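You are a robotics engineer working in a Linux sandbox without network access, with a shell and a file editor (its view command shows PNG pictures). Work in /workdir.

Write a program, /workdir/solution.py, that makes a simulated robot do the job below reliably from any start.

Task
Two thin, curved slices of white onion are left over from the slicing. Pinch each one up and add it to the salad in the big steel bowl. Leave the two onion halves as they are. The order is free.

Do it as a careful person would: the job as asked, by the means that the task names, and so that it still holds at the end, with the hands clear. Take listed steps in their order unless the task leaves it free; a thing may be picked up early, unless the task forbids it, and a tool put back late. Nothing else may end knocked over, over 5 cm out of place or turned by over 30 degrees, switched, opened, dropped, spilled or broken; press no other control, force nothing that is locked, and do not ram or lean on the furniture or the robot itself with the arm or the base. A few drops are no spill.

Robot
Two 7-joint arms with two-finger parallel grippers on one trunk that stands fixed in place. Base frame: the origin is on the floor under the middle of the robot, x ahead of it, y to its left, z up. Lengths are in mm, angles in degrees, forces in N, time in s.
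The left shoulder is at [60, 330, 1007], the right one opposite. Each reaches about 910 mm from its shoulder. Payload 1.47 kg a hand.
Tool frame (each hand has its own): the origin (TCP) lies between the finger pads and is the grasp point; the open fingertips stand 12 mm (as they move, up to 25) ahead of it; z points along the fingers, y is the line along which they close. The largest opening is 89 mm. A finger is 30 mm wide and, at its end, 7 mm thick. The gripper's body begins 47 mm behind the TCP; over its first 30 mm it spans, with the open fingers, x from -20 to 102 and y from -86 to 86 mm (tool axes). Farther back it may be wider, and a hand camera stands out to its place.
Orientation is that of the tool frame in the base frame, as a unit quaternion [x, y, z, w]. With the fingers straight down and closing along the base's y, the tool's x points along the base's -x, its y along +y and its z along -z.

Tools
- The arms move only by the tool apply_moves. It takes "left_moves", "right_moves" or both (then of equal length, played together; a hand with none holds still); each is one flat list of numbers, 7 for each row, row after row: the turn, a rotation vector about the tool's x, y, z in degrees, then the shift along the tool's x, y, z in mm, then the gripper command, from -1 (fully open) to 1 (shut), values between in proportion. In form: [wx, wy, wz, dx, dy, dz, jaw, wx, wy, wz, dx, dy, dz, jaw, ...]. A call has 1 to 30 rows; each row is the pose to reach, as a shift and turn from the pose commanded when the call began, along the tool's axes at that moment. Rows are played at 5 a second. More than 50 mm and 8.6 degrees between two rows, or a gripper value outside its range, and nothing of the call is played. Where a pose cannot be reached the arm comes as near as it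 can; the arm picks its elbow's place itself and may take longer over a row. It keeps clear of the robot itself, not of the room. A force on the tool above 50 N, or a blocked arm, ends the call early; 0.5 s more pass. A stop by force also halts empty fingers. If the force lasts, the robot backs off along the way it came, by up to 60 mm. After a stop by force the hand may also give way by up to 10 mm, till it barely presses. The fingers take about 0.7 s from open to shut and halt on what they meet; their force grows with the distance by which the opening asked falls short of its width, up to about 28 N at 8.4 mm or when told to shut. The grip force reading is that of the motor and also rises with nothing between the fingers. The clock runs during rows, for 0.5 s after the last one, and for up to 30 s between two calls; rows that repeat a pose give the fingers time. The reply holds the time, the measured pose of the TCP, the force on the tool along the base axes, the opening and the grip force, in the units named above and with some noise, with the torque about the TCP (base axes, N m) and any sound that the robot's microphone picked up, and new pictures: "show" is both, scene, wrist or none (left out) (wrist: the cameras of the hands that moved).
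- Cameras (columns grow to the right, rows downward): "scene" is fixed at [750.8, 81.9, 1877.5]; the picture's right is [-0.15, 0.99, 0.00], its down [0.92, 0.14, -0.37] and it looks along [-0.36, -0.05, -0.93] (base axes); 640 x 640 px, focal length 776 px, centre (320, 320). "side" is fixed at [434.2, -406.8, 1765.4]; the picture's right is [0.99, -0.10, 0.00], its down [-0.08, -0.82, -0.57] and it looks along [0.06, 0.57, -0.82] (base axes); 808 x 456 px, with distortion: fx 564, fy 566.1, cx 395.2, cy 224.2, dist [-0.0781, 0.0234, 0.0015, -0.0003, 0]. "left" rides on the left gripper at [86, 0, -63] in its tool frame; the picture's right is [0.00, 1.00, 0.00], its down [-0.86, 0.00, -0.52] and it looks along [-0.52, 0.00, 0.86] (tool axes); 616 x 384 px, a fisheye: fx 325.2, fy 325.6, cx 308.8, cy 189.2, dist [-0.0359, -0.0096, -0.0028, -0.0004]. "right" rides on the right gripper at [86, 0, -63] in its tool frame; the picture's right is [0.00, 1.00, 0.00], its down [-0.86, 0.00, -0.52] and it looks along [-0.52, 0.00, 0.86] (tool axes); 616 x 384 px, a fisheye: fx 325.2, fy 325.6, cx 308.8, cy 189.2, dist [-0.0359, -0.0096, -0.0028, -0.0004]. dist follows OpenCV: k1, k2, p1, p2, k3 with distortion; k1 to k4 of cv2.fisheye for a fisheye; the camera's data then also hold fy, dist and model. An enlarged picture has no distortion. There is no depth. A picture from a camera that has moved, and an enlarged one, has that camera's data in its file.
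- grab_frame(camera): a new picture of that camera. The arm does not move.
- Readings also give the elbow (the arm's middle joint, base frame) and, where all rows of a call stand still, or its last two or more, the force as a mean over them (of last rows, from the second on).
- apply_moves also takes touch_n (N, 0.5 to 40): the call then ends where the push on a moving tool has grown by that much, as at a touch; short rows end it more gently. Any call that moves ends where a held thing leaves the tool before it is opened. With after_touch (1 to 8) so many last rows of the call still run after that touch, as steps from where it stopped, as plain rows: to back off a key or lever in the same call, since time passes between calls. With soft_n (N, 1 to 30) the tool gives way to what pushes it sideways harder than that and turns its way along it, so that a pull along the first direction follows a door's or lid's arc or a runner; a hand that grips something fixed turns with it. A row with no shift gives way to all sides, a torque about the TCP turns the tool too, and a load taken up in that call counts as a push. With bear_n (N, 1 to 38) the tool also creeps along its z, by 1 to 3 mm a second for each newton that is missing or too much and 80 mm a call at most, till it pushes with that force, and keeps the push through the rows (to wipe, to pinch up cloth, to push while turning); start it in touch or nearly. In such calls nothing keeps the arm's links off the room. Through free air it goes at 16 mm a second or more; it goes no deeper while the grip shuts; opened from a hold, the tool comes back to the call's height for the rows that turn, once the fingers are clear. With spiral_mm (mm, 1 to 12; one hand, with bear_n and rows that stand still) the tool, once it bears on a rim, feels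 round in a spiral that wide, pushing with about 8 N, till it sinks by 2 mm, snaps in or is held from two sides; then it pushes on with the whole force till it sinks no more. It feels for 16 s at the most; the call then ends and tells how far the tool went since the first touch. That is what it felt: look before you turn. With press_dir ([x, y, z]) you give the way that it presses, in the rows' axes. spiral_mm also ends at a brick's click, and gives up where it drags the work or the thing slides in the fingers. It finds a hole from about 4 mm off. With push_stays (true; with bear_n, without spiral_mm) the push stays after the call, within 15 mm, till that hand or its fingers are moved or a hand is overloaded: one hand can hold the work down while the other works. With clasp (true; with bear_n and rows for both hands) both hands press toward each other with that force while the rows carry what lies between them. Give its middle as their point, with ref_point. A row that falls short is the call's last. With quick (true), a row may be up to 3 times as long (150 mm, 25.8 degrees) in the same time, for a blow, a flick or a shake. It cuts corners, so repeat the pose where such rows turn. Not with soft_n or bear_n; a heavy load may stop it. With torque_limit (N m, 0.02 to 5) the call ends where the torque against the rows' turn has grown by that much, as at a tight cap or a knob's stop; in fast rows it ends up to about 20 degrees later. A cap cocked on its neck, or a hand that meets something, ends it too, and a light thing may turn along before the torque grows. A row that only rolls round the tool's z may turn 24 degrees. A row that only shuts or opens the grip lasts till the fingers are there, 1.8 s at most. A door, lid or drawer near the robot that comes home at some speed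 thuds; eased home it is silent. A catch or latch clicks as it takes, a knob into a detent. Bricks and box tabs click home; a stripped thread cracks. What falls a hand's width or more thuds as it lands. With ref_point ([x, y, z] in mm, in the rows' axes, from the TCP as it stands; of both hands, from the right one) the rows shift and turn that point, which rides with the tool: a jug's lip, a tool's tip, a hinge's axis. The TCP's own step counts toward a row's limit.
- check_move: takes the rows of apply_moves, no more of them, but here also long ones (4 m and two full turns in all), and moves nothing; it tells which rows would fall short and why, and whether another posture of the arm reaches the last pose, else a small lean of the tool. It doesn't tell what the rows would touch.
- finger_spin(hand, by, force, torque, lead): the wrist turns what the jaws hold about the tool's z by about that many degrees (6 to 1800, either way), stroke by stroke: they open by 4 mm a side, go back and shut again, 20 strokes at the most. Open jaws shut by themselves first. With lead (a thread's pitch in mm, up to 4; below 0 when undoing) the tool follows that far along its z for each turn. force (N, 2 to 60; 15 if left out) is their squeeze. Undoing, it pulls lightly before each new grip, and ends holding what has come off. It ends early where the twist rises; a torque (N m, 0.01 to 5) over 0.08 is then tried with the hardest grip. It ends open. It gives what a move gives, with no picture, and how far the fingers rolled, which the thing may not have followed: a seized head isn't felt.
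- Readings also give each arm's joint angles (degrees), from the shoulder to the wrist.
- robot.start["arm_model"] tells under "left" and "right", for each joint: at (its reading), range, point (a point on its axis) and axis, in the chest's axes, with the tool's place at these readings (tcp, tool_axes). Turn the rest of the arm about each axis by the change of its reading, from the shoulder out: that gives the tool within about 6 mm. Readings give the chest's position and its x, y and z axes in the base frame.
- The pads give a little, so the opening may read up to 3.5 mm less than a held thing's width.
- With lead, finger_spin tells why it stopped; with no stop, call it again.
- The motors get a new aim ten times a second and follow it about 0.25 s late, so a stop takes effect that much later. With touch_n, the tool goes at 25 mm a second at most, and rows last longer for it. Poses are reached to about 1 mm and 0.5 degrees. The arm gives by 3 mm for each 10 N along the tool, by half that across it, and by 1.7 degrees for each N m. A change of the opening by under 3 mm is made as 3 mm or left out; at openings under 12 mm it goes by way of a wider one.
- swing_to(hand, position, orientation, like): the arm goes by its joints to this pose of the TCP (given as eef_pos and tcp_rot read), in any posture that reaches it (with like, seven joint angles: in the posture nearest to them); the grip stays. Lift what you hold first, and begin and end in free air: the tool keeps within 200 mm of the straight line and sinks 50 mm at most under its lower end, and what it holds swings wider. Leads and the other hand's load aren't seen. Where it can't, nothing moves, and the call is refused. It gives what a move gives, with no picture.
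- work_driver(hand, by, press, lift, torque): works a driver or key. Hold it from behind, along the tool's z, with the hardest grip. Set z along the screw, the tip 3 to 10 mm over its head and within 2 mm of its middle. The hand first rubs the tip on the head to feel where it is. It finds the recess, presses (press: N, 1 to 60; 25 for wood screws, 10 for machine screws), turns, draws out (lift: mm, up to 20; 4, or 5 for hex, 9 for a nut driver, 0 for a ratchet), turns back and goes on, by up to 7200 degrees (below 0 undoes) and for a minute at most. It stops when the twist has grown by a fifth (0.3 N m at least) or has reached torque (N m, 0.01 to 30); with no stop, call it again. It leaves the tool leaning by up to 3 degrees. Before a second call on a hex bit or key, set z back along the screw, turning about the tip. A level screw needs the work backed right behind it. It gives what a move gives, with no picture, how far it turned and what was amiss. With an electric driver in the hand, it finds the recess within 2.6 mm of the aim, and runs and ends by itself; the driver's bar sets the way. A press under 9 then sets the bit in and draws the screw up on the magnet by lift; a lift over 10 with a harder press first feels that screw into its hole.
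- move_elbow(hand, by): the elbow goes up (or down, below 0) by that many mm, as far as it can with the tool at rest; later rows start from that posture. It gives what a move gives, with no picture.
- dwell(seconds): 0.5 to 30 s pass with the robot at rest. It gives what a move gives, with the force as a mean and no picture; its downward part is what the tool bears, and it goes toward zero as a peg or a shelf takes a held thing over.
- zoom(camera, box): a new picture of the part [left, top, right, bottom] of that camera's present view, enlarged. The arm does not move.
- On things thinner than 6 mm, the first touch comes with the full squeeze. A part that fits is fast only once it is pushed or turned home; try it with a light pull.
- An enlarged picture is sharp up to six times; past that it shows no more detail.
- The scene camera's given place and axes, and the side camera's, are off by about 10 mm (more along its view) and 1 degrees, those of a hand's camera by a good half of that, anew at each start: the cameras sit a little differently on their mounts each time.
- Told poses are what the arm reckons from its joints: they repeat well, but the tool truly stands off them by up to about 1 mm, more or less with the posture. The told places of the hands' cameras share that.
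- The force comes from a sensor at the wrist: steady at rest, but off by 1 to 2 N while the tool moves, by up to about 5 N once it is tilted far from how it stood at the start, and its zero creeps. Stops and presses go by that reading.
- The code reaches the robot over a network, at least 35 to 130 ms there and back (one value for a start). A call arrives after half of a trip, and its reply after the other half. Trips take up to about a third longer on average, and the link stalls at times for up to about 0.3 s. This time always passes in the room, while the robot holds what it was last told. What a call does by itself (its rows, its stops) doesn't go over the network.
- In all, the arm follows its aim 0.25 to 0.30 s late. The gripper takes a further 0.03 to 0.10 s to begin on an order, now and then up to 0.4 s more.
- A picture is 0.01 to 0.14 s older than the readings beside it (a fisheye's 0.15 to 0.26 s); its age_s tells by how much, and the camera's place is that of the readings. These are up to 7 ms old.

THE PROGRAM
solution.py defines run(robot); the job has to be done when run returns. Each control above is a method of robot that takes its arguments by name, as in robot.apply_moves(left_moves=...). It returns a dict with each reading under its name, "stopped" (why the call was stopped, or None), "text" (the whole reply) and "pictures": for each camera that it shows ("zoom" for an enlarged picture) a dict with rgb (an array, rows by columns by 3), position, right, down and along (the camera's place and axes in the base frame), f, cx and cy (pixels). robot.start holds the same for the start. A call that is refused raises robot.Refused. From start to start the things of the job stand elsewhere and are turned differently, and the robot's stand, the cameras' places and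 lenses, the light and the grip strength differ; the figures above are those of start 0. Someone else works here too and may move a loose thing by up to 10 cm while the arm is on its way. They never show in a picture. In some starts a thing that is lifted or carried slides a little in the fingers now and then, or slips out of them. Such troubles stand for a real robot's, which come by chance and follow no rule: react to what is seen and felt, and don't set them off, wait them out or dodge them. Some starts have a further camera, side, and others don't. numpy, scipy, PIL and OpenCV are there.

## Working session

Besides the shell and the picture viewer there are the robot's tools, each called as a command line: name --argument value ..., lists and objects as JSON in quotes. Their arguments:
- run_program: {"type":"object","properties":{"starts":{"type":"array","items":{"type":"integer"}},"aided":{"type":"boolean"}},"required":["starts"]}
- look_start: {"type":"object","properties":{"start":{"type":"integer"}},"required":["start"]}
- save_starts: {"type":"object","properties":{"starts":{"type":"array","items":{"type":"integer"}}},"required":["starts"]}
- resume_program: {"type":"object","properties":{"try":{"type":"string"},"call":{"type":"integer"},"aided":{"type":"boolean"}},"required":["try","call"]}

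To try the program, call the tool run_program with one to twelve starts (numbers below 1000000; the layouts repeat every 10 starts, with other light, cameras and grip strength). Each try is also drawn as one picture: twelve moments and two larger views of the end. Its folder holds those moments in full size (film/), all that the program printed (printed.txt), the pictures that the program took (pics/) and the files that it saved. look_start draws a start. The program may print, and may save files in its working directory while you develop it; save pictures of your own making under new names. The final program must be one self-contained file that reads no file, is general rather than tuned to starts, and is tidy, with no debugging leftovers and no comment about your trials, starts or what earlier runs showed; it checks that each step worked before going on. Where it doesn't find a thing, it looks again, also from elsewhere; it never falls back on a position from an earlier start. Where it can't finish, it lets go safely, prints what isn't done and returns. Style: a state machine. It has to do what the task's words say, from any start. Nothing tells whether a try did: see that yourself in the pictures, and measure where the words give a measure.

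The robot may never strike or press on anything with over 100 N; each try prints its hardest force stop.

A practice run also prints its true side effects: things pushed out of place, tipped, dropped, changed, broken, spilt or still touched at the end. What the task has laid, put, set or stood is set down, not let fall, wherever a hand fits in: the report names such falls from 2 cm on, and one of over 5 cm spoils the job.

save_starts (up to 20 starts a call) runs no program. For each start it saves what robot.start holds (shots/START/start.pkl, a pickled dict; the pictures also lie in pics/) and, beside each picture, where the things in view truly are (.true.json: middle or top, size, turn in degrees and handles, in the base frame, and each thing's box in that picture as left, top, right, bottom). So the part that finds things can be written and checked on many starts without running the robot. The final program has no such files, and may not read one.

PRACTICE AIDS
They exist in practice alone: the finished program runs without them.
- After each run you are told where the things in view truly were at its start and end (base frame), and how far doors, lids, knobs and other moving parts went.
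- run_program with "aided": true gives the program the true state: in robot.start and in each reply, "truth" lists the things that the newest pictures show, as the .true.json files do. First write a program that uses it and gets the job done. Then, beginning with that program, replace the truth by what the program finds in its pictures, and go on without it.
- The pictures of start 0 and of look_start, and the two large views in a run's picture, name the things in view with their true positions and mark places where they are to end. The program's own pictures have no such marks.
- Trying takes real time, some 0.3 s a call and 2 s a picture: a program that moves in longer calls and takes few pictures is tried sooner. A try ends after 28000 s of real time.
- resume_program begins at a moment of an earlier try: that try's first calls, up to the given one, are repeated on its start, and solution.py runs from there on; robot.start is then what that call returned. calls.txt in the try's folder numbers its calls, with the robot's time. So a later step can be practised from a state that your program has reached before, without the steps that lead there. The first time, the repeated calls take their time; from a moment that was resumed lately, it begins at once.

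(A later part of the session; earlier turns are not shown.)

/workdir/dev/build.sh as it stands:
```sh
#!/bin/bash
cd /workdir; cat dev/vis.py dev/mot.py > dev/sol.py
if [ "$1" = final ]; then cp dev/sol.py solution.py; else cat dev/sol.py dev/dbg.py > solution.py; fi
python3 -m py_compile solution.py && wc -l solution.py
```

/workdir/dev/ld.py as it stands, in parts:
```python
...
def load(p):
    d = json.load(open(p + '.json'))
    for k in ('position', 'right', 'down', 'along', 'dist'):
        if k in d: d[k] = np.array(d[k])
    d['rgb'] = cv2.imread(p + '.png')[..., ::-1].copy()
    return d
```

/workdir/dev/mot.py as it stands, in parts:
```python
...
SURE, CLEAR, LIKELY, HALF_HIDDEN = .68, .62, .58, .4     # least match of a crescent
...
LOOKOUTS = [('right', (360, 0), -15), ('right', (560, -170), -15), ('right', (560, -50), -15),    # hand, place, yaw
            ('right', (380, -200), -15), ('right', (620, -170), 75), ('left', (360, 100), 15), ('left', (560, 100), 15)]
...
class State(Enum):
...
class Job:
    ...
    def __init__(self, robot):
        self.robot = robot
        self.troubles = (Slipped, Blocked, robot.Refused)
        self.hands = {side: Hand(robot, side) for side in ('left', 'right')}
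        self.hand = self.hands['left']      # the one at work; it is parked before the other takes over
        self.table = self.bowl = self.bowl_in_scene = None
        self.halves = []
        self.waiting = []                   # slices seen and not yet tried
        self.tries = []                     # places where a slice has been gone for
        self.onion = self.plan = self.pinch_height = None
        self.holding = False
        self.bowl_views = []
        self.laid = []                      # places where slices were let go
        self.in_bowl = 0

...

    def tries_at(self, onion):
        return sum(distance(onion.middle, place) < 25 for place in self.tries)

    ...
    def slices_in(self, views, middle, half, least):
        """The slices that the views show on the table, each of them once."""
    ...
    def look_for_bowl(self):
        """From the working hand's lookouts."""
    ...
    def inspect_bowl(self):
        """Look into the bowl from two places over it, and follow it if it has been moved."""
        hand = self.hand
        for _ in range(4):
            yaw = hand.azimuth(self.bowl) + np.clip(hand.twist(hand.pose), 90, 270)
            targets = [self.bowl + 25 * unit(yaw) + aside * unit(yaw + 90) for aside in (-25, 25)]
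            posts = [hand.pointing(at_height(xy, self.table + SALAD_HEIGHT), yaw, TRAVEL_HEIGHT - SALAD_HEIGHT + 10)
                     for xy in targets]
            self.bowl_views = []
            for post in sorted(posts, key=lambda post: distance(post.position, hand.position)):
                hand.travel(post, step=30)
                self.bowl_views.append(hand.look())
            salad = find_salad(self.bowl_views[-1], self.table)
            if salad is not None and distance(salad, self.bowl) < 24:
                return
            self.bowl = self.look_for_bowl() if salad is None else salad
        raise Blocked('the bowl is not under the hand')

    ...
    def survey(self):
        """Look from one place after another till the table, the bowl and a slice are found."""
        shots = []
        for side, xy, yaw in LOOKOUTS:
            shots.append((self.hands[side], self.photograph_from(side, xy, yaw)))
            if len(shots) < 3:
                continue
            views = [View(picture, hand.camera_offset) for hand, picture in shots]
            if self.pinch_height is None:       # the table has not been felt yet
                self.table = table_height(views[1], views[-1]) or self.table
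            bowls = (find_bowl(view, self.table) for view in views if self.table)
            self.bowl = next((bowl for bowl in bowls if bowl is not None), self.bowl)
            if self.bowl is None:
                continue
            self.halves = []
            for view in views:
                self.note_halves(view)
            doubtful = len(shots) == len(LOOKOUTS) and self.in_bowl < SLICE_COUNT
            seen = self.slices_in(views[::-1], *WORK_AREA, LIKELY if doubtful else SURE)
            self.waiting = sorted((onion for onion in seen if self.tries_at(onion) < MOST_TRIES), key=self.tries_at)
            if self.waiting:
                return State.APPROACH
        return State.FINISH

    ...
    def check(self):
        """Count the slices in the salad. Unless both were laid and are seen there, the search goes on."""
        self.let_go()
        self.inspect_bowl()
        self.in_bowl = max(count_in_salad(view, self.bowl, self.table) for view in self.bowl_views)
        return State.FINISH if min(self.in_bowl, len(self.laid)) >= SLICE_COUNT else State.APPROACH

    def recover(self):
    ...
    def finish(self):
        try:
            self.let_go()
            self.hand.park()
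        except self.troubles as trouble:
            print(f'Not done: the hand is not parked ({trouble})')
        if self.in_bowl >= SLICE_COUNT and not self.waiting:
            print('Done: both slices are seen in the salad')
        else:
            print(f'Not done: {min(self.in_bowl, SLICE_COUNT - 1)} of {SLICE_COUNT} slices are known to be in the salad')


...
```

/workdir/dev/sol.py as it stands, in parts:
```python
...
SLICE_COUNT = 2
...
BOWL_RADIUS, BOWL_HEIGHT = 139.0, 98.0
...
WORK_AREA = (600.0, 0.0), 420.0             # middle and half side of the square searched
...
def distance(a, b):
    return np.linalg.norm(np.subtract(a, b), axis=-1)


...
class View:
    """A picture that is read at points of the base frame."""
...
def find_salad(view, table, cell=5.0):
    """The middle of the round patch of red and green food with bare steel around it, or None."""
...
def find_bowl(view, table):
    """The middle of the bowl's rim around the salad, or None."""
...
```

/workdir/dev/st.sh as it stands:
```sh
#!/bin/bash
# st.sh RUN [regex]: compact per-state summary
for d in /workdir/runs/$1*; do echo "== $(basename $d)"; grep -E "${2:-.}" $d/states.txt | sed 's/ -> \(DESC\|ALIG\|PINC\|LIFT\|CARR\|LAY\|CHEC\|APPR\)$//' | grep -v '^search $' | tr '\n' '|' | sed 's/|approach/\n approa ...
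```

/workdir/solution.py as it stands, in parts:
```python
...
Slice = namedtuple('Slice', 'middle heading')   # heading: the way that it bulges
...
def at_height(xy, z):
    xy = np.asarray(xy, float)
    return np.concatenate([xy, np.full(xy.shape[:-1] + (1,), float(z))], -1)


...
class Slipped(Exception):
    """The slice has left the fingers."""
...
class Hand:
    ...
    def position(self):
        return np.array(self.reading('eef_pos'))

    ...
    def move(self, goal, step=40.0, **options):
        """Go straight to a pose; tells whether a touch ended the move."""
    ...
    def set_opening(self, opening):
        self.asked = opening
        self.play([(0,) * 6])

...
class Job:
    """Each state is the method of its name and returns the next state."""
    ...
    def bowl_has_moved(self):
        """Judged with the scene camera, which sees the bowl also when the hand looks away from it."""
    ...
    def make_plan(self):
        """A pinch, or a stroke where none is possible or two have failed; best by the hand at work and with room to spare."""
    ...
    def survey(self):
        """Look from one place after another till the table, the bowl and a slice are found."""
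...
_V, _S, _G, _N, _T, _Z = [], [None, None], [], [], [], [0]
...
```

run_program --starts '[1,3,4,5,16,7,9]' --aided true

```text
start 1: the program ran to its end; ended at 267 s after 224 calls; force stops 0; side effects: none; picture: runs/031_start1/film.png
truly, at the start (base frame, mm): slice of onion middle [690.0, -100.0, 883.0], turned -90.0 degrees; big steel salad bowl middle [467.0, 176.0, 929.0], turned 8.0 degrees; slice of onion middle [690.0, -20.0, 883.0], turned -90.0 degrees; slice of tomato middle [405.0, 157.0, 919.0], turned 10.0 degrees; strip of chilli middle [395.0, 197.0, 917.0], turned 13.0 degrees; strip of chilli middle [410.0, 189.0, 919.0], turned 17.0 degrees; slice of tomato middle [396.0, 163.0, 915.0], turned 10.0 degrees; strip of chilli middle [399.0, 203.0, 916.0], turned 16.0 degrees; strip of chilli middle [420.0, 156.0, 916.0], turned 24.0 degrees; strip of chilli middle [418.0, 198.0, 917.0], turned 1.0 degrees; strip of chilli middle [436.0, 193.0, 917.0], turned 9.0 degrees; strip of chilli middle [430.0, 166.0, 914.0], turned 6.0 degrees; slice of tomato middle [405.0, 195.0, 911.0], turned 5.0 degrees; slice of tomato middle [444.0, 142.0, 919.0], turned 9.0 degrees; strip of chilli middle [445.0, 192.0, 917.0], turned 19.0 degrees; slice of tomato middle [423.0, 165.0, 910.0], turned 8.0 degrees
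truly, at the end (base frame, mm): slice of onion middle [470.0, 177.0, 924.0], turned -58.0 degrees; big steel salad bowl middle [467.0, 176.0, 929.0], turned 8.0 degrees; slice of onion middle [461.0, 152.0, 926.0], turned -44.0 degrees; slice of tomato middle [422.0, 224.0, 912.0], turned 8.0 degrees; strip of chilli middle [399.0, 203.0, 916.0], turned 16.0 degrees; strip of chilli middle [395.0, 197.0, 917.0], turned 13.0 degrees; pinch of chopped herbs middle [416.0, 228.0, 903.0], turned 8.0 degrees; strip of chilli middle [418.0, 198.0, 917.0], turned 1.0 degrees; strip of chilli middle [410.0, 189.0, 919.0], turned 17.0 degrees; slice of tomato middle [405.0, 195.0, 911.0], turned 5.0 degrees; pinch of chopped herbs middle [450.0, 240.0, 903.0], turned 8.0 degrees; slice of tomato middle [469.0, 235.0, 911.0], turned 8.0 degrees; pinch of chopped herbs middle [401.0, 199.0, 903.0], turned 8.0 degrees; strip of chilli middle [436.0, 193.0, 917.0], turned 9.0 degrees; slice of tomato middle [429.0, 191.0, 912.0], turned 8.0 degrees; pinch of chopped herbs middle [439.0, 210.0, 903.0], turned 8.0 degrees
truly, parts that move: top drawer slides from 0 (shut) to 475 (open) mm: 0 at the start, 0 to 0 on the way, 0 at the end
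Done: both slices are seen in the salad

start 3: the program ran to its end; ended at 297 s after 244 calls; force stops 0; side effects: none; picture: runs/031_start3/film.png
truly, at the start (base frame, mm): slice of onion middle [611.0, -217.0, 883.0], turned 108.0 degrees; big steel salad bowl middle [440.0, 70.0, 929.0], turned -90.0 degrees; slice of onion middle [661.0, -86.0, 883.0], turned -95.0 degrees; slice of tomato middle [365.0, 74.0, 921.0], turned -80.0 degrees; slice of tomato middle [409.0, 98.0, 919.0], turned -89.0 degrees; slice of tomato middle [430.0, 134.0, 919.0], turned -88.0 degrees; slice of tomato middle [374.0, 75.0, 916.0], turned -90.0 degrees; strip of chilli middle [427.0, 119.0, 916.0], turned -74.0 degrees; slice of tomato middle [406.0, 107.0, 911.0], turned -89.0 degrees; slice of tomato middle [441.0, 86.0, 918.0], turned -89.0 degrees; strip of chilli middle [436.0, 108.0, 914.0], turned -92.0 degrees; slice of tomato middle [437.0, 142.0, 915.0], turned -88.0 degrees; strip of chilli middle [461.0, 124.0, 919.0], turned -81.0 degrees; pinch of chopped herbs middle [373.0, 106.0, 915.0], turned -91.0 degrees; slice of tomato middle [395.0, 69.0, 910.0], turned -90.0 degrees; strip of chilli middle [459.0, 90.0, 917.0], turned -79.0 degrees
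truly, at the end (base frame, mm): slice of onion middle [432.0, 53.0, 918.0], turned 129.0 degrees; big steel salad bowl middle [440.0, 70.0, 929.0], turned -90.0 degrees; slice of onion middle [449.0, 102.0, 924.0], turned -9.0 degrees; slice of tomato middle [430.0, 134.0, 919.0], turned -88.0 degrees; slice of tomato middle [437.0, 142.0, 915.0], turned -88.0 degrees
Done: both slices are seen in the salad

start 4: the program ran to its end; ended at 196 s after 151 calls; force stops 0; side effects: none; picture: runs/031_start4/film.png
truly, at the start (base frame, mm): slice of onion middle [619.0, -209.0, 883.0], turned -110.0 degrees; big steel salad bowl middle [440.0, 70.0, 929.0], turned -90.0 degrees; slice of onion middle [623.0, -74.0, 883.0], turned 112.0 degrees; slice of tomato middle [365.0, 74.0, 921.0], turned -80.0 degrees; slice of tomato middle [409.0, 97.0, 919.0], turned -89.0 degrees; slice of tomato middle [374.0, 75.0, 916.0], turned -90.0 degrees; slice of tomato middle [441.0, 86.0, 918.0], turned -89.0 degrees; strip of chilli middle [427.0, 119.0, 916.0], turned -74.0 degrees; slice of tomato middle [395.0, 69.0, 910.0], turned -90.0 degrees; slice of tomato middle [415.0, 29.0, 917.0], turned -91.0 degrees; slice of tomato middle [387.0, -8.0, 926.0], turned -90.0 degrees; slice of tomato middle [430.0, 134.0, 919.0], turned -88.0 degrees; strip of chilli middle [365.0, 24.0, 918.0], turned -78.0 degrees; slice of tomato middle [406.0, 107.0, 911.0], turned -89.0 degrees; strip of chilli middle [436.0, 108.0, 914.0], turned -92.0 degrees; pinch of chopped herbs middle [363.0, 60.0, 917.0], turned -88.0 degrees
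truly, at the end (base frame, mm): slice of onion middle [460.0, 51.0, 920.0], turned -70.0 degrees; big steel salad bowl middle [440.0, 70.0, 929.0], turned -90.0 degrees; slice of onion middle [539.0, -42.0, 895.0], turned 4.0 degrees; slice of tomato middle [430.0, 134.0, 919.0], turned -88.0 degrees; slice of tomato middle [437.0, 142.0, 915.0], turned -88.0 degrees
Not done: 1 of 2 slices are known to be in the salad

start 5: the program ran to its end; ended at 303 s after 253 calls; force stops 0; side effects: none; picture: runs/031_start5/film.png
truly, at the start (base frame, mm): slice of onion middle [690.0, -150.0, 883.0], turned -90.0 degrees; big steel salad bowl middle [485.0, 113.0, 929.0], turned 89.0 degrees; slice of onion middle [677.0, -41.0, 883.0], turned 106.0 degrees; strip of chilli middle [454.0, 139.0, 922.0], turned 90.0 degrees; slice of tomato middle [427.0, 124.0, 911.0], turned 89.0 degrees; slice of tomato middle [456.0, 126.0, 916.0], turned 90.0 degrees; slice of tomato middle [430.0, 76.0, 912.0], turned 89.0 degrees; strip of chilli middle [466.0, 94.0, 917.0], turned 100.0 degrees; strip of chilli middle [464.0, 85.0, 917.0], turned 90.0 degrees; strip of chilli middle [456.0, 68.0, 917.0], turned 82.0 degrees; strip of chilli middle [464.0, 59.0, 919.0], turned 98.0 degrees; strip of chilli middle [448.0, 50.0, 916.0], turned 97.0 degrees; strip of chilli middle [453.0, 45.0, 917.0], turned 94.0 degrees; pinch of chopped herbs middle [419.0, 106.0, 903.0], turned 89.0 degrees; slice of tomato middle [484.0, 97.0, 918.0], turned 91.0 degrees; slice of tomato middle [464.0, 78.0, 912.0], turned 90.0 degrees
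truly, at the end (base frame, mm): slice of onion middle [534.0, 113.0, 918.0], turned -54.0 degrees; big steel salad bowl middle [485.0, 113.0, 929.0], turned 89.0 degrees; slice of onion middle [477.0, 115.0, 922.0], turned 110.0 degrees; crumb of minced pork middle [475.0, 195.0, 914.0], turned 97.0 degrees; strip of chilli middle [477.0, 192.0, 909.0], turned 107.0 degrees; crumb of minced pork middle [464.0, 176.0, 911.0], turned 90.0 degrees; crumb of minced pork middle [485.0, 190.0, 911.0], turned 94.0 degrees; pinch of chopped herbs middle [444.0, 172.0, 903.0], turned 89.0 degrees; crumb of minced pork middle [494.0, 187.0, 910.0], turned 89.0 degrees
truly, parts that move: top drawer slides from 0 (shut) to 475 (open) mm: 0 at the start, 0 to 0 on the way, 0 at the end
Done: both slices are seen in the salad

start 16: the program ran to its end; ended at 225 s after 175 calls; force stops 0; side effects: none; picture: runs/031_start16/film.png
truly, at the start (base frame, mm): slice of onion middle [721.0, -236.0, 883.0], turned 171.0 degrees; big steel salad bowl middle [523.0, 53.0, 929.0], turned 87.0 degrees; slice of onion middle [749.0, -72.0, 883.0], turned -106.0 degrees; strip of chilli middle [493.0, 81.0, 922.0], turned 87.0 degrees; slice of tomato middle [465.0, 67.0, 911.0], turned 87.0 degrees; pinch of chopped herbs middle [462.0, 88.0, 903.0], turned 87.0 degrees; slice of tomato middle [495.0, 67.0, 916.0], turned 87.0 degrees; pinch of chopped herbs middle [485.0, 114.0, 903.0], turned 87.0 degrees; pinch of chopped herbs middle [457.0, 49.0, 903.0], turned 87.0 degrees; crumb of minced pork middle [516.0, 135.0, 914.0], turned 90.0 degrees; strip of chilli middle [515.0, 88.0, 913.0], turned 94.0 degrees; slice of tomato middle [467.0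, 19.0, 912.0], turned 87.0 degrees; strip of chilli middle [519.0, 132.0, 909.0], turned 104.0 degrees; strip of chilli middle [503.0, 34.0, 917.0], turned 98.0 degrees; strip of chilli middle [500.0, 26.0, 917.0], turned 87.0 degrees; pinch of chopped herbs middle [503.0, 91.0, 903.0], turned 87.0 degrees
truly, at the end (base frame, mm): slice of onion middle [503.0, 46.0, 924.0], turned 152.0 degrees; big steel salad bowl middle [523.0, 53.0, 929.0], turned 87.0 degrees; slice of onion middle [541.0, 24.0, 921.0], turned -104.0 degrees
truly, parts that move: top drawer slides from 0 (shut) to 475 (open) mm: 0 at the start, 0 to 0 on the way, 0 at the end
Done: both slices are seen in the salad

start 7: the program ran to its end; ended at 296 s after 235 calls; force stops 0; side effects: none; picture: runs/031_start7/film.png
truly, at the start (base frame, mm): slice of onion middle [658.0, -163.0, 883.0], turned 61.0 degrees; big steel salad bowl middle [459.0, 115.0, 929.0], turned -86.0 degrees; slice of onion middle [693.0, -30.0, 883.0], turned 46.0 degrees; slice of tomato middle [412.0, 33.0, 926.0], turned -86.0 degrees; slice of tomato middle [384.0, 114.0, 921.0], turned -76.0 degrees; slice of tomato middle [392.0, 115.0, 916.0], turned -86.0 degrees; strip of chilli middle [387.0, 63.0, 918.0], turned -74.0 degrees; pinch of chopped herbs middle [383.0, 100.0, 917.0], turned -84.0 degrees; slice of tomato middle [427.0, 140.0, 919.0], turned -85.0 degrees; pinch of chopped herbs middle [389.0, 146.0, 915.0], turned -87.0 degrees; slice of tomato middle [414.0, 111.0, 910.0], turned -86.0 degrees; slice of tomato middle [416.0, 60.0, 914.0], turned -88.0 degrees; slice of tomato middle [437.0, 73.0, 917.0], turned -87.0 degrees; slice of tomato middle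 [422.0, 150.0, 911.0], turned -85.0 degrees; strip of chilli middle [442.0, 163.0, 916.0], turned -70.0 degrees; pinch of chopped herbs middle [406.0, 67.0, 903.0], turned -86.0 degrees
truly, at the end (base frame, mm): slice of onion middle [418.0, 132.0, 926.0], turned 87.0 degrees; big steel salad bowl middle [459.0, 115.0, 929.0], turned -86.0 degrees; slice of onion middle [470.0, 133.0, 924.0], turned -13.0 degrees; slice of tomato middle [444.0, 178.0, 918.0], turned -84.0 degrees; slice of tomato middle [451.0, 187.0, 915.0], turned -84.0 degrees; pinch of chopped herbs middle [409.0, 168.0, 910.0], turned -85.0 degrees; strip of chilli middle [442.0, 163.0, 916.0], turned -69.0 degrees; pinch of chopped herbs middle [447.0, 181.0, 903.0], turned -86.0 degrees; pinch of chopped herbs middle [389.0, 146.0, 915.0], turned -87.0 degrees; strip of chilli middle [485.0, 185.0, 917.0], turned -81.0 degrees; slice of tomato middle [422.0, 150.0, 911.0], turned -85.0 degrees; slice of tomato middle [427.0, 140.0, 919.0], turned -85.0 degrees; strip of chilli middle [476.0, 171.0, 919.0], turned -77.0 degrees; slice of tomato middle [451.0, 159.0, 910.0], turned -86.0 degrees; strip of chilli middle [491.0, 181.0, 916.0], turned -78.0 degrees; slice of tomato middle [384.0, 114.0, 921.0], turned -76.0 degrees
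truly, parts that move: top drawer slides from 0 (shut) to 475 (open) mm: 0 at the start, 0 to 0 on the way, 0 at the end
Done: both slices are seen in the salad

start 9: the program ran to its end; ended at 289 s after 228 calls; force stops 0; side effects: none; picture: runs/031_start9/film.png
truly, at the start (base frame, mm): slice of onion middle [667.0, -146.0, 883.0], turned 58.0 degrees; big steel salad bowl middle [490.0, 120.0, 929.0], turned -90.0 degrees; slice of onion middle [714.0, -58.0, 883.0], turned -93.0 degrees; slice of tomato middle [415.0, 124.0, 921.0], turned -80.0 degrees; strip of chilli middle [415.0, 74.0, 918.0], turned -78.0 degrees; slice of tomato middle [437.0, 42.0, 926.0], turned -90.0 degrees; slice of tomato middle [424.0, 125.0, 916.0], turned -90.0 degrees; pinch of chopped herbs middle [413.0, 110.0, 917.0], turned -88.0 degrees; slice of tomato middle [443.0, 68.0, 914.0], turned -92.0 degrees; slice of tomato middle [465.0, 79.0, 917.0], turned -91.0 degrees; slice of tomato middle [445.0, 119.0, 910.0], turned -90.0 degrees; pinch of chopped herbs middle [423.0, 156.0, 915.0], turned -91.0 degrees; pinch of chopped herbs middle [434.0, 76.0, 903.0], turned -90.0 degrees; slice of tomato middle [459.0, 147.0, 919.0], turned -89.0 degrees; pinch of chopped herbs middle [454.0, 99.0, 903.0], turned -90.0 degrees; slice of tomato middle [456.0, 157.0, 911.0], turned -89.0 degrees
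truly, at the end (base frame, mm): slice of onion middle [495.0, 101.0, 916.0], turned -16.0 degrees; big steel salad bowl middle [490.0, 120.0, 929.0], turned -90.0 degrees; slice of onion middle [513.0, 112.0, 918.0], turned -68.0 degrees; slice of tomato middle [480.0, 184.0, 918.0], turned -88.0 degrees; pinch of chopped herbs middle [444.0, 176.0, 910.0], turned -89.0 degrees; slice of tomato middle [487.0, 192.0, 915.0], turned -88.0 degrees; pinch of chopped herbs middle [423.0, 156.0, 915.0], turned -91.0 degrees; strip of chilli middle [477.0, 169.0, 916.0], turned -73.0 degrees; slice of tomato middle [456.0, 157.0, 911.0], turned -89.0 degrees; slice of tomato middle [415.0, 124.0, 921.0], turned -80.0 degrees; pinch of chopped herbs middle [482.0, 187.0, 903.0], turned -90.0 degrees; slice of tomato middle [460.0, 148.0, 919.0], turned -89.0 degrees
truly, parts that move: top drawer slides from 0 (shut) to 475 (open) mm: 0 at the start, 0 to 0 on the way, 0 at the end
Done: both slices are seen in the salad
```

```bash
cd /workdir; dev/build.sh; for s in 1 3 4 5 16 7 9; do dev/st.sh 031_start$s 'PLACED|approach|descend|pinch|None' | sed 's/halves \[.*\] seen/seen/; s/[()]//g; s/  */ /g' | cut -c1-230 | head -9; done
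```

```text
992 solution.py
== 031_start1
PLACED 'bowl', 185, 0, 90 at [608.5 49.1] -> None|SCEN ['bowl', 185, 0, 90] -> None
 approach right [680.2 -95.1] h149 tw219 pitch 0 roll 0.0 w30 |descend -0.6 0.2 -0 table 882.5|pinch 12.1:12.0/0.9 h0.7 max 1.1
 approach right [607.6 48.4] h136 tw84 pitch 22 roll 0.0 w4 [ 28.5 -49.4]|descend table 880.2 -> DRAW
 approach right [642.9 -5.2] h176 tw237 pitch 0 roll 0.0 w30 |descend -1.2 -0.1 -1 table 882.2|pinch 14.0:13.9/0.2 13.2:12.8/0.2 10.8:11.2/1.1 h0.4 max 1.5|finish -> None|
== 031_start16
SCEN [] -> None
 approach right [ 727.4 -226.8] h52 tw313 pitch 0 roll 0.0 w30 |descend -2.1 -0.2 0 table 882.6|pinch 10.8:11.5/1.7 h0.9 max 1.9
 approach right [743.8 -64.6] h136 tw293 pitch -0 roll 22.0 w4 [-40.3 -40.3]|descend table 881.4 -> DRAW
== 031_start3
PLACED 'half', 0, 58, 170, 90 at [ 671.9 -106.9] -> None|SCEN ['half', 0, 58, 170, 90] -> None
 approach right [ 623.7 -217.5] h348 tw246 pitch 0 roll 0.0 w30 |descend -0.2 -0.6 1 table 882.6|pinch 10.9:10.9/1.5 h1.0 max 1.8
 approach right [ 669. -107.9] h175 tw75 pitch -6 roll -0.0 w4 [ 0. 57.]|descend table 882.0 -> DRAW
 approach right [667.2 -76.5] h214 tw102 pitch 0 roll 0.0 w30 |descend -0.1 -0.3 -1 table 882.5|pinch 11.8:11.2/0.2 10.5:11.2/1.5 h1.2 max 1.8|finish -> None|
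== 031_start4
PLACED 'bowl', 175, -10, 20 at [559.7 -54.4] -> None|SCEN ['bowl', 175, -10, 20] -> None
 approach right [ 611.8 -199.6] h129 tw206 pitch 0 roll 0.0 w30 |descend -3.7 -1.3 -2 table 882.2|pinch 11.3:11.5/1.3 h1.3 max 1.6
 approach right [ 611.8 -199.6] h129 tw206 pitch 0 roll 0.0 w30 -> SURV|finish -> None|
== 031_start5
PLACED 'bowl', 195, 10, 60 at [658.8 22. ] -> None|SCEN ['bowl', 195, 10, 60] -> None
 approach right [655.6 21. ] h296 tw117 pitch 6 roll -0.0 w4 [ 28.5 -49.4]|descend table 882.1 -> DRAW
 approach right [684.8 -11.9] h337 tw220 pitch -1 roll -0.0 w30 |descend -0.6 1.2 -1 table 882.6|pinch 10.9:11.2/0.6 10.8:11.2/0.4 10.5:10.9/1.4 h0.7 max 1.9
 approach right [ 680.3 -145.2] h151 tw224 pitch 0 roll 0.0 w30 |descend -3.5 -0.2 0 table 882.5|pinch 11.5:11.9/1.1 h1.4 max 1.4|finish -> None|
== 031_start16
SCEN [] -> None
 approach right [ 727.4 -226.8] h52 tw313 pitch 0 roll 0.0 w30 |descend -2.1 -0.2 0 table 882.6|pinch 10.8:11.5/1.7 h0.9 max 1.9
 approach right [743.8 -64.6] h136 tw293 pitch -0 roll 22.0 w4 [-40.3 -40.3]|descend table 881.4 -> DRAW
 approach right [703.9 -94.1] h112 tw182 pitch 0 roll 0.0 w30 |descend -0.7 0.8 0 table 882.6|pinch 11.3:11.3/0.5 10.5:10.8/1.9 h1.2 max 2.2|finish -> None|
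== 031_start7
PLACED 'shift', 75, 60, 90 at [772.5 19.4] -> None|SCEN ['shift', 75, 60, 90] -> None
 approach right [769. 23.7] h200 tw259 pitch -0 roll 30.0 w4 [-55.1 -14.8]|descend table 882.1 -> DRAW
 approach right [716.5 9.2] h199 tw273 pitch 0 roll 14.0 w4 [-49.4 -28.5]|descend table 880.4 -> DRAW
 approach right [669.7 -20.4] h212 tw95 pitch 0 roll 0.0 w30 |descend -1.3 -0.5 -0 table 881.7|pinch 10.8:11.3/1.1 h0.6 max 1.1
 approach right [ 663.3 -174.3] h303 tw198 pitch 0 roll 0.0 w30 |descend -1.2 0.5 -0 table 881.9|pinch 10.8:11.3/0.8 h1.0 max 1.1|finish -> None|
== 031_start9
PLACED 'bowl', 190, -25, 90 at [519.1 -64.2] -> None|SCEN ['bowl', 190, -25, 90] -> None
 approach right [707.6 -52.6] h148 tw215 pitch -2 roll 0.0 w30 |descend -0.8 -0.8 0 table 882.1|pinch 10.5:10.8/1.4 h1.0 max 1.8
 approach right [509.8 -65. ] h257 tw57 pitch 22 roll 0.0 w4 [ -0. -57.]|descend table 879.9 -> DRAW
 approach right [512.1 -99.6] h270 tw333 pitch 0 roll 1.5 w30 |descend 0.1 -1.7 1 table 880.8|pinch 12.1:12.4/0.8 h1.1 max 1.4|finish -> None|
```

```bash
cd /workdir; cat > dev/mov.py <<'E'

def run(robot):
    import pickle
    J = Job(robot)
    J.survey()
    key = np.r_[J.bowl, np.sort([o.middle[1] for o in J.waiting])[:2]]
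    LAY = [(490,170,-133,-37),(467,176,-93,-15),(402,73,-214,-103),(440,70,-220,-78),(440,70,-197,-76),(485,113,-143,-43),(523,53,-226,-64),(459,115,-172,-41),(471,2,-140,-34),(490,120,-156,-50)]
    todo = list(SCEN[int(np.argmin([np.abs(key - l).sum() for l in LAY]))])
    def hook(name):
        f = getattr(J, name)
        def g():
            if todo and todo[0][0] == name:
                _, what, d = todo.pop(0); _T.append(f'TROUBLE {name} {what} {d} -> None')
                if what == 'slice' and name == 'approach': J.waiting[0] = Slice(J.waiting[0].middle + d, J.waiting[0].heading + 40)
                elif what == 'slice':
                    J.onion = Slice(J.onion.middle + d, J.onion.heading); J.plan = J.make_plan()
                elif what == 'bowl':
                    J.bowl = J.bowl + d
                    if name == 'approach': J.bowl_has_moved(); J.bowl_in_scene = J.bowl_in_scene + d
                elif what == 'drop':
                    H = J.hand; p = H.pose
                    H.move(p._replace(position=at_height(p.position[:2] + d * (J.bowl - p.position[:2]), p.position[2])))
                    H.set_opening(20); H.set_opening(11); raise Slipped('emulated')
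            return f()
        setattr(J, name, g)
    for n in ('approach', 'descend', 'carry', 'check'): hook(n)
    try: J.run()
    finally:
        open('log.txt', 'w').write('\n'.join(_LOG)); open('states.txt', 'w').write('\n'.join(_T) + '\n'); pickle.dump(_V, open('views.pkl', 'wb'))
SCEN = {0: [('approach', 'slice', (-95, -30)), ('carry', 'bowl', (-70, 70))], 2: [('descend', 'slice', (-40, 20)), ('carry', 'bowl', (90, -40))],
        5: [('approach', 'bowl', (-100, 0)), ('carry', 'drop', .2)], 7: [('carry', 'drop', .7), ('carry', 'bowl', (20, -98))], 8: [('carry', 'bowl', (30, 30)), ('approach', 'slice', (0, -100))], 3: [('carry', 'drop', .33)]}
E
dev/build.sh; cat dev/mov.py >> solution.py
```

```text
992 solution.py
```

run_program --starts '[10,12,13,15,17,18]' --aided true

```text
start 10: the program ran to its end; ended at 177 s after 161 calls; force stops 0; side effects: none; picture: runs/032_start10/film.png
truly, at the start (base frame, mm): slice of onion middle [686.0, -123.0, 883.0], turned 59.0 degrees; big steel salad bowl middle [490.0, 170.0, 929.0], turned -90.0 degrees; slice of onion middle [686.0, -30.0, 883.0], turned -32.0 degrees; slice of tomato middle [415.0, 174.0, 921.0], turned -80.0 degrees; slice of tomato middle [424.0, 175.0, 916.0], turned -90.0 degrees; strip of chilli middle [415.0, 124.0, 918.0], turned -78.0 degrees; slice of tomato middle [437.0, 92.0, 926.0], turned -90.0 degrees; crumb of minced pork middle [419.0, 147.0, 910.0], turned -89.0 degrees; pinch of chopped herbs middle [413.0, 160.0, 917.0], turned -88.0 degrees; slice of tomato middle [459.0, 197.0, 919.0], turned -89.0 degrees; pinch of chopped herbs middle [423.0, 206.0, 915.0], turned -91.0 degrees; slice of tomato middle [445.0, 169.0, 910.0], turned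 -90.0 degrees; slice of tomato middle [443.0, 118.0, 914.0], turned -92.0 degrees; slice of tomato middle [465.0, 129.0, 917.0], turned -91.0 degrees; slice of tomato middle [456.0, 207.0, 911.0], turned -89.0 degrees; strip of chilli middle [477.0, 219.0, 916.0], turned -74.0 degrees
truly, at the end (base frame, mm): slice of onion middle [446.0, 194.0, 926.0], turned 82.0 degrees; big steel salad bowl middle [490.0, 170.0, 929.0], turned -90.0 degrees; slice of onion middle [486.0, 162.0, 920.0], turned -10.0 degrees; pinch of chopped herbs middle [444.0, 227.0, 910.0], turned -89.0 degrees; slice of tomato middle [480.0, 234.0, 918.0], turned -88.0 degrees; pinch of chopped herbs middle [423.0, 206.0, 915.0], turned -91.0 degrees; slice of tomato middle [415.0, 174.0, 921.0], turned -80.0 degrees; slice of tomato middle [487.0, 242.0, 915.0], turned -88.0 degrees; strip of chilli middle [477.0, 219.0, 916.0], turned -73.0 degrees; slice of tomato middle [455.0, 208.0, 911.0], turned -90.0 degrees; slice of tomato middle [459.0, 198.0, 919.0], turned -89.0 degrees; slice of tomato middle [424.0, 175.0, 916.0], turned -90.0 degrees; pinch of chopped herbs middle [482.0, 237.0, 903.0], turned -90.0 degrees; slice of tomato middle [485.0, 215.0, 910.0], turned -90.0 degrees; strip of chilli middle [485.0, 208.0, 914.0], turned -91.0 degrees; pinch of chopped herbs middle [467.0, 208.0, 903.0], turned -90.0 degrees
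truly, parts that move: top drawer slides from 0 (shut) to 475 (open) mm: 0 at the start, 0 to 0 on the way, 0 at the end
Done: both slices are seen in the salad

start 12: the program ran to its end; ended at 201 s after 170 calls; force stops 0; side effects: none; picture: runs/032_start12/film.png
truly, at the start (base frame, mm): slice of onion middle [649.0, -218.0, 883.0], turned -64.0 degrees; big steel salad bowl middle [402.0, 73.0, 929.0], turned 180.0 degrees; slice of onion middle [644.0, -92.0, 883.0], turned 39.0 degrees; slice of tomato middle [324.0, 126.0, 926.0], turned -180.0 degrees; slice of tomato middle [361.0, 99.0, 917.0], turned 179.0 degrees; slice of tomato middle [407.0, 148.0, 921.0], turned -170.0 degrees; strip of chilli middle [376.0, 42.0, 922.0], turned 180.0 degrees; slice of tomato middle [418.0, 72.0, 918.0], turned -179.0 degrees; slice of tomato middle [430.0, 103.0, 919.0], turned -179.0 degrees; strip of chilli middle [356.0, 149.0, 918.0], turned -168.0 degrees; slice of tomato middle [350.0, 120.0, 914.0], turned 178.0 degrees; slice of tomato middle [408.0, 139.0, 916.0], turned -180.0 degrees; strip of chilli middle [422.0, 54.0, 917.0], turned -169.0 degrees; strip of chilli middle [368.0, 63.0, 913.0], turned -173.0 degrees; slice of tomato middle [389.0, 44.0, 916.0], turned -180.0 degrees; slice of tomato middle [401.0, 118.0, 910.0], turned -180.0 degrees
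truly, at the end (base frame, mm): slice of onion middle [409.0, 85.0, 923.0], turned -6.0 degrees; big steel salad bowl middle [402.0, 73.0, 929.0], turned 180.0 degrees; slice of onion middle [368.0, 94.0, 921.0], turned 68.0 degrees; strip of chilli middle [356.0, 148.0, 917.0], turned -168.0 degrees; slice of tomato middle [324.0, 126.0, 926.0], turned -180.0 degrees; slice of tomato middle [406.0, 148.0, 921.0], turned -170.0 degrees; pinch of chopped herbs middle [393.0, 150.0, 917.0], turned -178.0 degrees; slice of tomato middle [407.0, 139.0, 916.0], turned -180.0 degrees; slice of tomato middle [350.0, 120.0, 914.0], turned 178.0 degrees; pinch of chopped herbs middle [358.0, 129.0, 903.0], turned 180.0 degrees
DESCEND: the slice is not where it was
Done: both slices are seen in the salad

start 13: the program ran to its end; ended at 306 s after 240 calls; force stops 0; side effects: none; picture: runs/032_start13/film.png
truly, at the start (base frame, mm): slice of onion middle [611.0, -217.0, 883.0], turned 108.0 degrees; big steel salad bowl middle [440.0, 70.0, 929.0], turned -90.0 degrees; slice of onion middle [661.0, -86.0, 883.0], turned -96.0 degrees; slice of tomato middle [365.0, 74.0, 921.0], turned -80.0 degrees; slice of tomato middle [409.0, 97.0, 919.0], turned -89.0 degrees; slice of tomato middle [430.0, 134.0, 919.0], turned -88.0 degrees; strip of chilli middle [427.0, 119.0, 916.0], turned -74.0 degrees; slice of tomato middle [374.0, 75.0, 916.0], turned -90.0 degrees; slice of tomato middle [406.0, 107.0, 911.0], turned -89.0 degrees; slice of tomato middle [437.0, 142.0, 915.0], turned -88.0 degrees; strip of chilli middle [436.0, 108.0, 914.0], turned -92.0 degrees; slice of tomato middle [441.0, 86.0, 918.0], turned -89.0 degrees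; strip of chilli middle [461.0, 124.0, 919.0], turned -81.0 degrees; pinch of chopped herbs middle [373.0, 106.0, 915.0], turned -91.0 degrees; pinch of chopped herbs middle [394.0, 126.0, 910.0], turned -89.0 degrees; slice of tomato middle [435.0, 115.0, 910.0], turned -90.0 degrees
truly, at the end (base frame, mm): slice of onion middle [442.0, 67.0, 921.0], turned 132.0 degrees; big steel salad bowl middle [440.0, 70.0, 929.0], turned -90.0 degrees; slice of onion middle [419.0, 76.0, 918.0], turned -96.0 degrees; slice of tomato middle [430.0, 134.0, 919.0], turned -88.0 degrees; slice of tomato middle [437.0, 142.0, 915.0], turned -88.0 degrees
CARRY: emulated
Done: both slices are seen in the salad

start 15: the program ran to its end; ended at 292 s after 215 calls; force stops 0; side effects: none; picture: runs/032_start15/film.png
truly, at the start (base frame, mm): slice of onion middle [690.0, -150.0, 883.0], turned -90.0 degrees; big steel salad bowl middle [485.0, 113.0, 929.0], turned 89.0 degrees; slice of onion middle [677.0, -41.0, 883.0], turned 106.0 degrees; strip of chilli middle [454.0, 139.0, 922.0], turned 90.0 degrees; slice of tomato middle [427.0, 124.0, 911.0], turned 89.0 degrees; slice of tomato middle [456.0, 126.0, 916.0], turned 90.0 degrees; pinch of chopped herbs middle [423.0, 145.0, 903.0], turned 89.0 degrees; slice of tomato middle [430.0, 76.0, 912.0], turned 89.0 degrees; pinch of chopped herbs middle [419.0, 106.0, 903.0], turned 89.0 degrees; strip of chilli middle [466.0, 94.0, 917.0], turned 100.0 degrees; strip of chilli middle [464.0, 85.0, 917.0], turned 90.0 degrees; strip of chilli middle [456.0, 68.0, 917.0], turned 82.0 degrees; strip of chilli middle [475.0, 147.0, 913.0], turned 97.0 degrees; pinch of chopped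 herbs middle [444.0, 172.0, 903.0], turned 89.0 degrees; strip of chilli middle [464.0, 59.0, 919.0], turned 98.0 degrees; slice of tomato middle [484.0, 97.0, 918.0], turned 91.0 degrees
truly, at the end (base frame, mm): slice of onion middle [508.0, 119.0, 925.0], turned -63.0 degrees; big steel salad bowl middle [485.0, 113.0, 929.0], turned 89.0 degrees; slice of onion middle [465.0, 101.0, 923.0], turned 125.0 degrees; crumb of minced pork middle [475.0, 195.0, 914.0], turned 96.0 degrees; strip of chilli middle [477.0, 192.0, 909.0], turned 107.0 degrees; crumb of minced pork middle [464.0, 176.0, 911.0], turned 90.0 degrees; crumb of minced pork middle [485.0, 190.0, 911.0], turned 94.0 degrees; pinch of chopped herbs middle [444.0, 172.0, 903.0], turned 89.0 degrees; crumb of minced pork middle [494.0, 187.0, 910.0], turned 89.0 degrees; strip of chilli middle [451.0, 140.0, 921.0], turned 89.0 degrees
truly, parts that move: top drawer slides from 0 (shut) to 475 (open) mm: 0 at the start, 0 to 0 on the way, 0 at the end
CARRY: emulated
Not done: 1 of 2 slices are known to be in the salad

start 17: the program ran to its end; ended at 337 s after 219 calls; force stops 0; side effects: none; picture: runs/032_start17/film.png
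truly, at the start (base frame, mm): slice of onion middle [658.0, -163.0, 883.0], turned 61.0 degrees; big steel salad bowl middle [459.0, 115.0, 929.0], turned -86.0 degrees; slice of onion middle [693.0, -30.0, 883.0], turned 46.0 degrees; slice of tomato middle [384.0, 114.0, 921.0], turned -76.0 degrees; slice of tomato middle [392.0, 115.0, 916.0], turned -86.0 degrees; slice of tomato middle [427.0, 140.0, 919.0], turned -85.0 degrees; strip of chilli middle [442.0, 163.0, 916.0], turned -70.0 degrees; pinch of chopped herbs middle [389.0, 146.0, 915.0], turned -87.0 degrees; slice of tomato middle [444.0, 178.0, 919.0], turned -84.0 degrees; slice of tomato middle [422.0, 150.0, 911.0], turned -85.0 degrees; strip of chilli middle [387.0, 63.0, 918.0], turned -74.0 degrees; slice of tomato middle [414.0, 111.0, 910.0], turned -86.0 degrees; pinch of chopped herbs middle [383.0, 100.0, 917.0], turned -84.0 degrees; slice of tomato middle [459.0, 131.0, 918.0], turned -85.0 degrees; strip of chilli middle [452.0, 153.0, 914.0], turned -88.0 degrees; pinch of chopped herbs middle [409.0, 168.0, 910.0], turned -85.0 degrees
truly, at the end (base frame, mm): slice of onion middle [427.0, 98.0, 921.0], turned 87.0 degrees; big steel salad bowl middle [459.0, 115.0, 929.0], turned -86.0 degrees; slice of onion middle [514.0, 83.0, 910.0], turned 52.0 degrees; slice of tomato middle [444.0, 178.0, 919.0], turned -84.0 degrees; slice of tomato middle [451.0, 187.0, 915.0], turned -84.0 degrees; pinch of chopped herbs middle [409.0, 168.0, 910.0], turned -85.0 degrees; strip of chilli middle [442.0, 163.0, 916.0], turned -70.0 degrees; pinch of chopped herbs middle [447.0, 181.0, 903.0], turned -86.0 degrees; pinch of chopped herbs middle [389.0, 146.0, 915.0], turned -87.0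 degrees; strip of chilli middle [485.0, 185.0, 917.0], turned -81.0 degrees; slice of tomato middle [422.0, 150.0, 911.0], turned -85.0 degrees; slice of tomato middle [427.0, 140.0, 919.0], turned -85.0 degrees; strip of chilli middle [476.0, 171.0, 919.0], turned -77.0 degrees; slice of tomato middle [451.0, 159.0, 910.0], turned -86.0 degrees; strip of chilli middle [491.0, 181.0, 916.0], turned -78.0 degrees; slice of tomato middle [384.0, 114.0, 921.0], turned -76.0 degrees
truly, parts that move: top drawer slides from 0 (shut) to 475 (open) mm: 0 at the start, 0 to 0 on the way, 0 at the end
CARRY: emulated
Not done: 1 of 2 slices are known to be in the salad

start 18: the program ran to its end; ended at 186 s after 165 calls; force stops 0; side effects: none; picture: runs/032_start18/film.png
truly, at the start (base frame, mm): slice of onion middle [690.0, -150.0, 883.0], turned -90.0 degrees; big steel salad bowl middle [471.0, 2.0, 929.0], turned -171.0 degrees; slice of onion middle [702.0, -27.0, 883.0], turned 71.0 degrees; slice of tomato middle [385.0, 42.0, 926.0], turned -171.0 degrees; strip of chilli middle [413.0, 69.0, 918.0], turned -159.0 degrees; slice of tomato middle [463.0, 77.0, 921.0], turned -161.0 degrees; slice of tomato middle [412.0, 40.0, 914.0], turned -173.0 degrees; slice of tomato middle [427.0, 20.0, 917.0], turned -172.0 degrees; slice of tomato middle [466.0, 68.0, 916.0], turned -170.0 degrees; pinch of chopped herbs middle [449.0, 76.0, 917.0], turned -169.0 degrees; pinch of chopped herbs middle [419.0, 50.0, 903.0], turned -171.0 degrees; slice of tomato middle [463.0, 47.0, 910.0], turned -170.0 degrees; pinch of chopped herbs middle [403.0, 24.0, 903.0], turned -171.0 degrees; crumb of minced pork middle [392.0, -23.0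, 914.0], turned -168.0 degrees; slice of tomato middle [493.0, 36.0, 919.0], turned -170.0 degrees; strip of chilli middle [439.0, -13.0, 913.0], turned -164.0 degrees
truly, at the end (base frame, mm): slice of onion middle [489.0, 50.0, 931.0], turned -31.0 degrees; big steel salad bowl middle [471.0, 2.0, 929.0], turned -171.0 degrees; slice of onion middle [470.0, 19.0, 922.0], turned 76.0 degrees
truly, parts that move: top drawer slides from 0 (shut) to 475 (open) mm: 0 at the start, 0 to 0 on the way, 0 at the end
Done: both slices are seen in the salad
```

```bash
cd /workdir; dev/build.sh; dev/st.sh 032_ 'TROUBLE|approach|lay|check|None' | sed 's/halves \[.*\] seen/seen/; s/[()]//g; s/  */ /g; s/pitch 0 roll 0.0 w30//; s/touch False//' | cut -c1-260
```

```text
992 solution.py
== 032_start10
TROUBLE approach slice -95, -30 -> None
 approach right [ 689.3 -134.9] h299 tw192  |TROUBLE carry bowl -70, 70 -> None|lay bowl [475. 180.] at [457.6 190. ] tips 924 g0.5 |check 1
 approach right [675.5 -34.6] h210 tw274  |lay bowl [475. 180.] at [477. 159.2] tips 918 g1.6 |check 2 -> FINI|finish -> None|
== 032_start12
approach right [ 645.3 -102.7] h280 tw169  |TROUBLE descend slice -40, 20 -> None|descend table 883.1 -> None
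 approach right [ 637.3 -215.2] h175 tw253  |TROUBLE carry bowl 90, -40 -> None|lay bowl [402. 78.] at [401.7 77.7] tips 924 g1.1 |check 1
 approach right [ 645.3 -103. ] h280 tw169  |lay bowl [402. 78.] at [374.7 88. ] tips 925 g1.1 |check 2 -> FINI|finish -> None|
== 032_start13
approach right [655. -78.5] h146 tw213  |TROUBLE carry drop 0.33 -> None
 approach right [ 624.3 -220.7] h348 tw246  |lay bowl [441. 75.] at [451.9 73.6] tips 926 g1.2 |check 1
 approach right [582. -35.] h155 tw89 pitch 30 roll 0.0 w4 [ 49.4 -28.5]
 approach right [616.4 -66.6] h130 tw195  |lay bowl [441. 73.] at [412.6 83.1] tips 925 g1.4 |check 2 -> FINI|finish -> None|
== 032_start15
TROUBLE approach bowl -100, 0 -> None
 approach right [685.4 -46.3] h348 tw233  -> SURV
 approach right [ 679. -142.5] h149 tw223  |TROUBLE carry drop 0.2 -> None
 approach right [686.3 -44.5] h348 tw233  |lay bowl [483. 115.] at [475.5 103.7] tips 924 g0.8 |check 1
 approach right [686.3 -44.5] h348 tw233  -> SURV
 approach right [635. -93.8] h154 tw222  |lay bowl [485. 115.] at [500.3 119.1] tips 927 g1.1 |check 2 -> FINI|finish -> None|
== 032_start17
approach right [696.8 -40.5] h287 tw172 pitch -1 roll -0.0 w30 |TROUBLE carry drop 0.7 -> None|check 1
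 approach right [696.8 -40.5] h287 tw172 pitch -1 roll -0.0 w30 -> SURV
 approach right [ 664.1 -173.3] h300 tw196  |TROUBLE carry bowl 20, -98 -> None|lay bowl [435. 100.] at [437.5 93.2] tips 926 g1.8 |check 1
 approach right [ 664.1 -173.3] h300 tw196  -> SURV
 approach 
 approach -> SURV
 approach 
 approach -> SURV|finish -> None|
== 032_start18
approach right [710.6 -34.5] h314 tw183 pitch -1 roll -0.0 w38 |TROUBLE carry bowl 30, 30 -> None|lay bowl [475. 15.] at [474.2 7.9] tips 926 g1.8 |check 1|TROUBLE approach slice 0, -100 -> None
 approach right [ 681.1 -145. ] h149 tw43  |lay bowl [475. 15.] at [485.1 42.7] tips 927 g1.1 |check 3 -> FINI|finish -> None|
```

```bash
cd /workdir/dev; grep survey ../runs/032_start15/states.txt | tail -1 | sed 's/.*seen//'; cat > t20.py <<'E'
import pickle,glob,numpy as np
from sol import *
from mc import LAY
E=[];odd=[]
for f in sorted(glob.glob('/workdir/runs/027_start5*/views.pkl')+glob.glob('/workdir/runs/032_start*/views.pkl')):
    s=int(f.split('start')[-1].split('/')[0]); b=np.array(LAY[s%10][0])
    for i,v in enumerate(pickle.load(open(f,'rb'))):
        if v['state'] not in('carry','check') or v['p'][2]>1100: continue
        view=View(v['pic'],v['off']); sa=find_salad(view,882); bo=find_bowl(view,882)
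        row=(s,i,round(distance(v['bowl'],b)),None if sa is None else round(distance(sa,b)),None if bo is None else round(distance(bo,b)))
        (E if row[2]<16 and sa is not None else odd).append(row)
E=np.array(E); print(len(E),np.percentile(E[:,2:],[50,90,100],axis=0)); print(odd)
E
timeout 560 python3 t20.py
```

```text
 [(([632.7, -94. ]), 156), (([ 825.9, -315.7]), 235)] -> APPR
98 [[ 5. 10. 10.]
 [10. 13. 17.]
 [14. 16. 24.]]
[(10, 11, 95, 14, 9), (10, 12, 95, 18, 18), (10, 13, 18, 10, 16), (10, 14, 18, 10, 8), (10, 15, 18, 10, 15), (10, 16, 18, 10, 9), (10, 22, 18, 15, 10), (10, 23, 18, 16, 13), (10, 24, 18, 15, 10), (10, 25, 18, 11, 11), (12, 14, 97, None, None), (12, 15, 97, None, None), (17, 18, 99, 28, 5), (17, 19, 99, 28, 7), (17, 20, 28, 17, 13), (17, 21, 28, 21, 12), (17, 22, 28, 17, 10), (17, 23, 28, 15, 13), (18, 9, 46, 14, 9), (18, 10, 46, 14, 15)]
```

```bash
cd /workdir; python3 - <<'E'
s=open('dev/mot.py').read()
def rep(a,b):
    global s
    assert s.count(a)==1,(a,s.count(a)); s=s.replace(a,b)
rep('''            salad = find_salad(self.bowl_views[-1], self.table)
            if salad is not None and distance(salad, self.bowl) < 24:
                return
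            self.bowl = self.look_for_bowl() if salad is None else salad
''','''            bowl = find_bowl(self.bowl_views[-1], self.table)
            if bowl is not None and distance(bowl, self.bowl) < 28:
                return
            self.bowl = self.look_for_bowl() if bowl is None else bowl
''')
rep('''            doubtful = len(shots) == len(LOOKOUTS) and self.in_bowl < SLICE_COUNT
            seen = self.slices_in(views[::-1], *WORK_AREA, LIKELY if doubtful else SURE)
''','''            self.on_table = seen = self.slices_in(views[::-1], *WORK_AREA, SURE)
            if not seen and len(shots) == len(LOOKOUTS) and self.added() < SLICE_COUNT:
                seen = self.slices_in(views[::-1], self.bowl, 2 * BOWL_RADIUS, LIKELY)   # the bowl may hide part of one
''')
rep('''        self.waiting = []                   # slices seen and not yet tried
''','''        self.on_table = []                  # slices seen in the last survey
        self.waiting = []                   # those of them that are still to be tried
''')
rep('''    def tries_at(self, onion):''','''    def added(self):
        return min(max(self.in_bowl, len(self.laid)), SLICE_COUNT)

    def tries_at(self, onion):''')
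rep('''        return State.FINISH if min(self.in_bowl, len(self.laid)) >= SLICE_COUNT else State.APPROACH
''','''        if min(self.in_bowl, len(self.laid)) < SLICE_COUNT:
            return State.APPROACH
        self.on_table = []
        return State.FINISH
''')
rep('''        if self.in_bowl >= SLICE_COUNT and not self.waiting:
            print('Done: both slices are seen in the salad')
        else:
            print(f'Not done: {min(self.in_bowl, SLICE_COUNT - 1)} of {SLICE_COUNT} slices are known to be in the salad')
''','''        missing = max(SLICE_COUNT - self.added(), bool(self.on_table))
        print(f'Not done: {missing:d} of {SLICE_COUNT} slices not in the salad' if missing else 'Done: both slices are in the salad')
''')
open('dev/mot.py','w').write(s)
E
dev/build.sh
```

```text
998 solution.py
```

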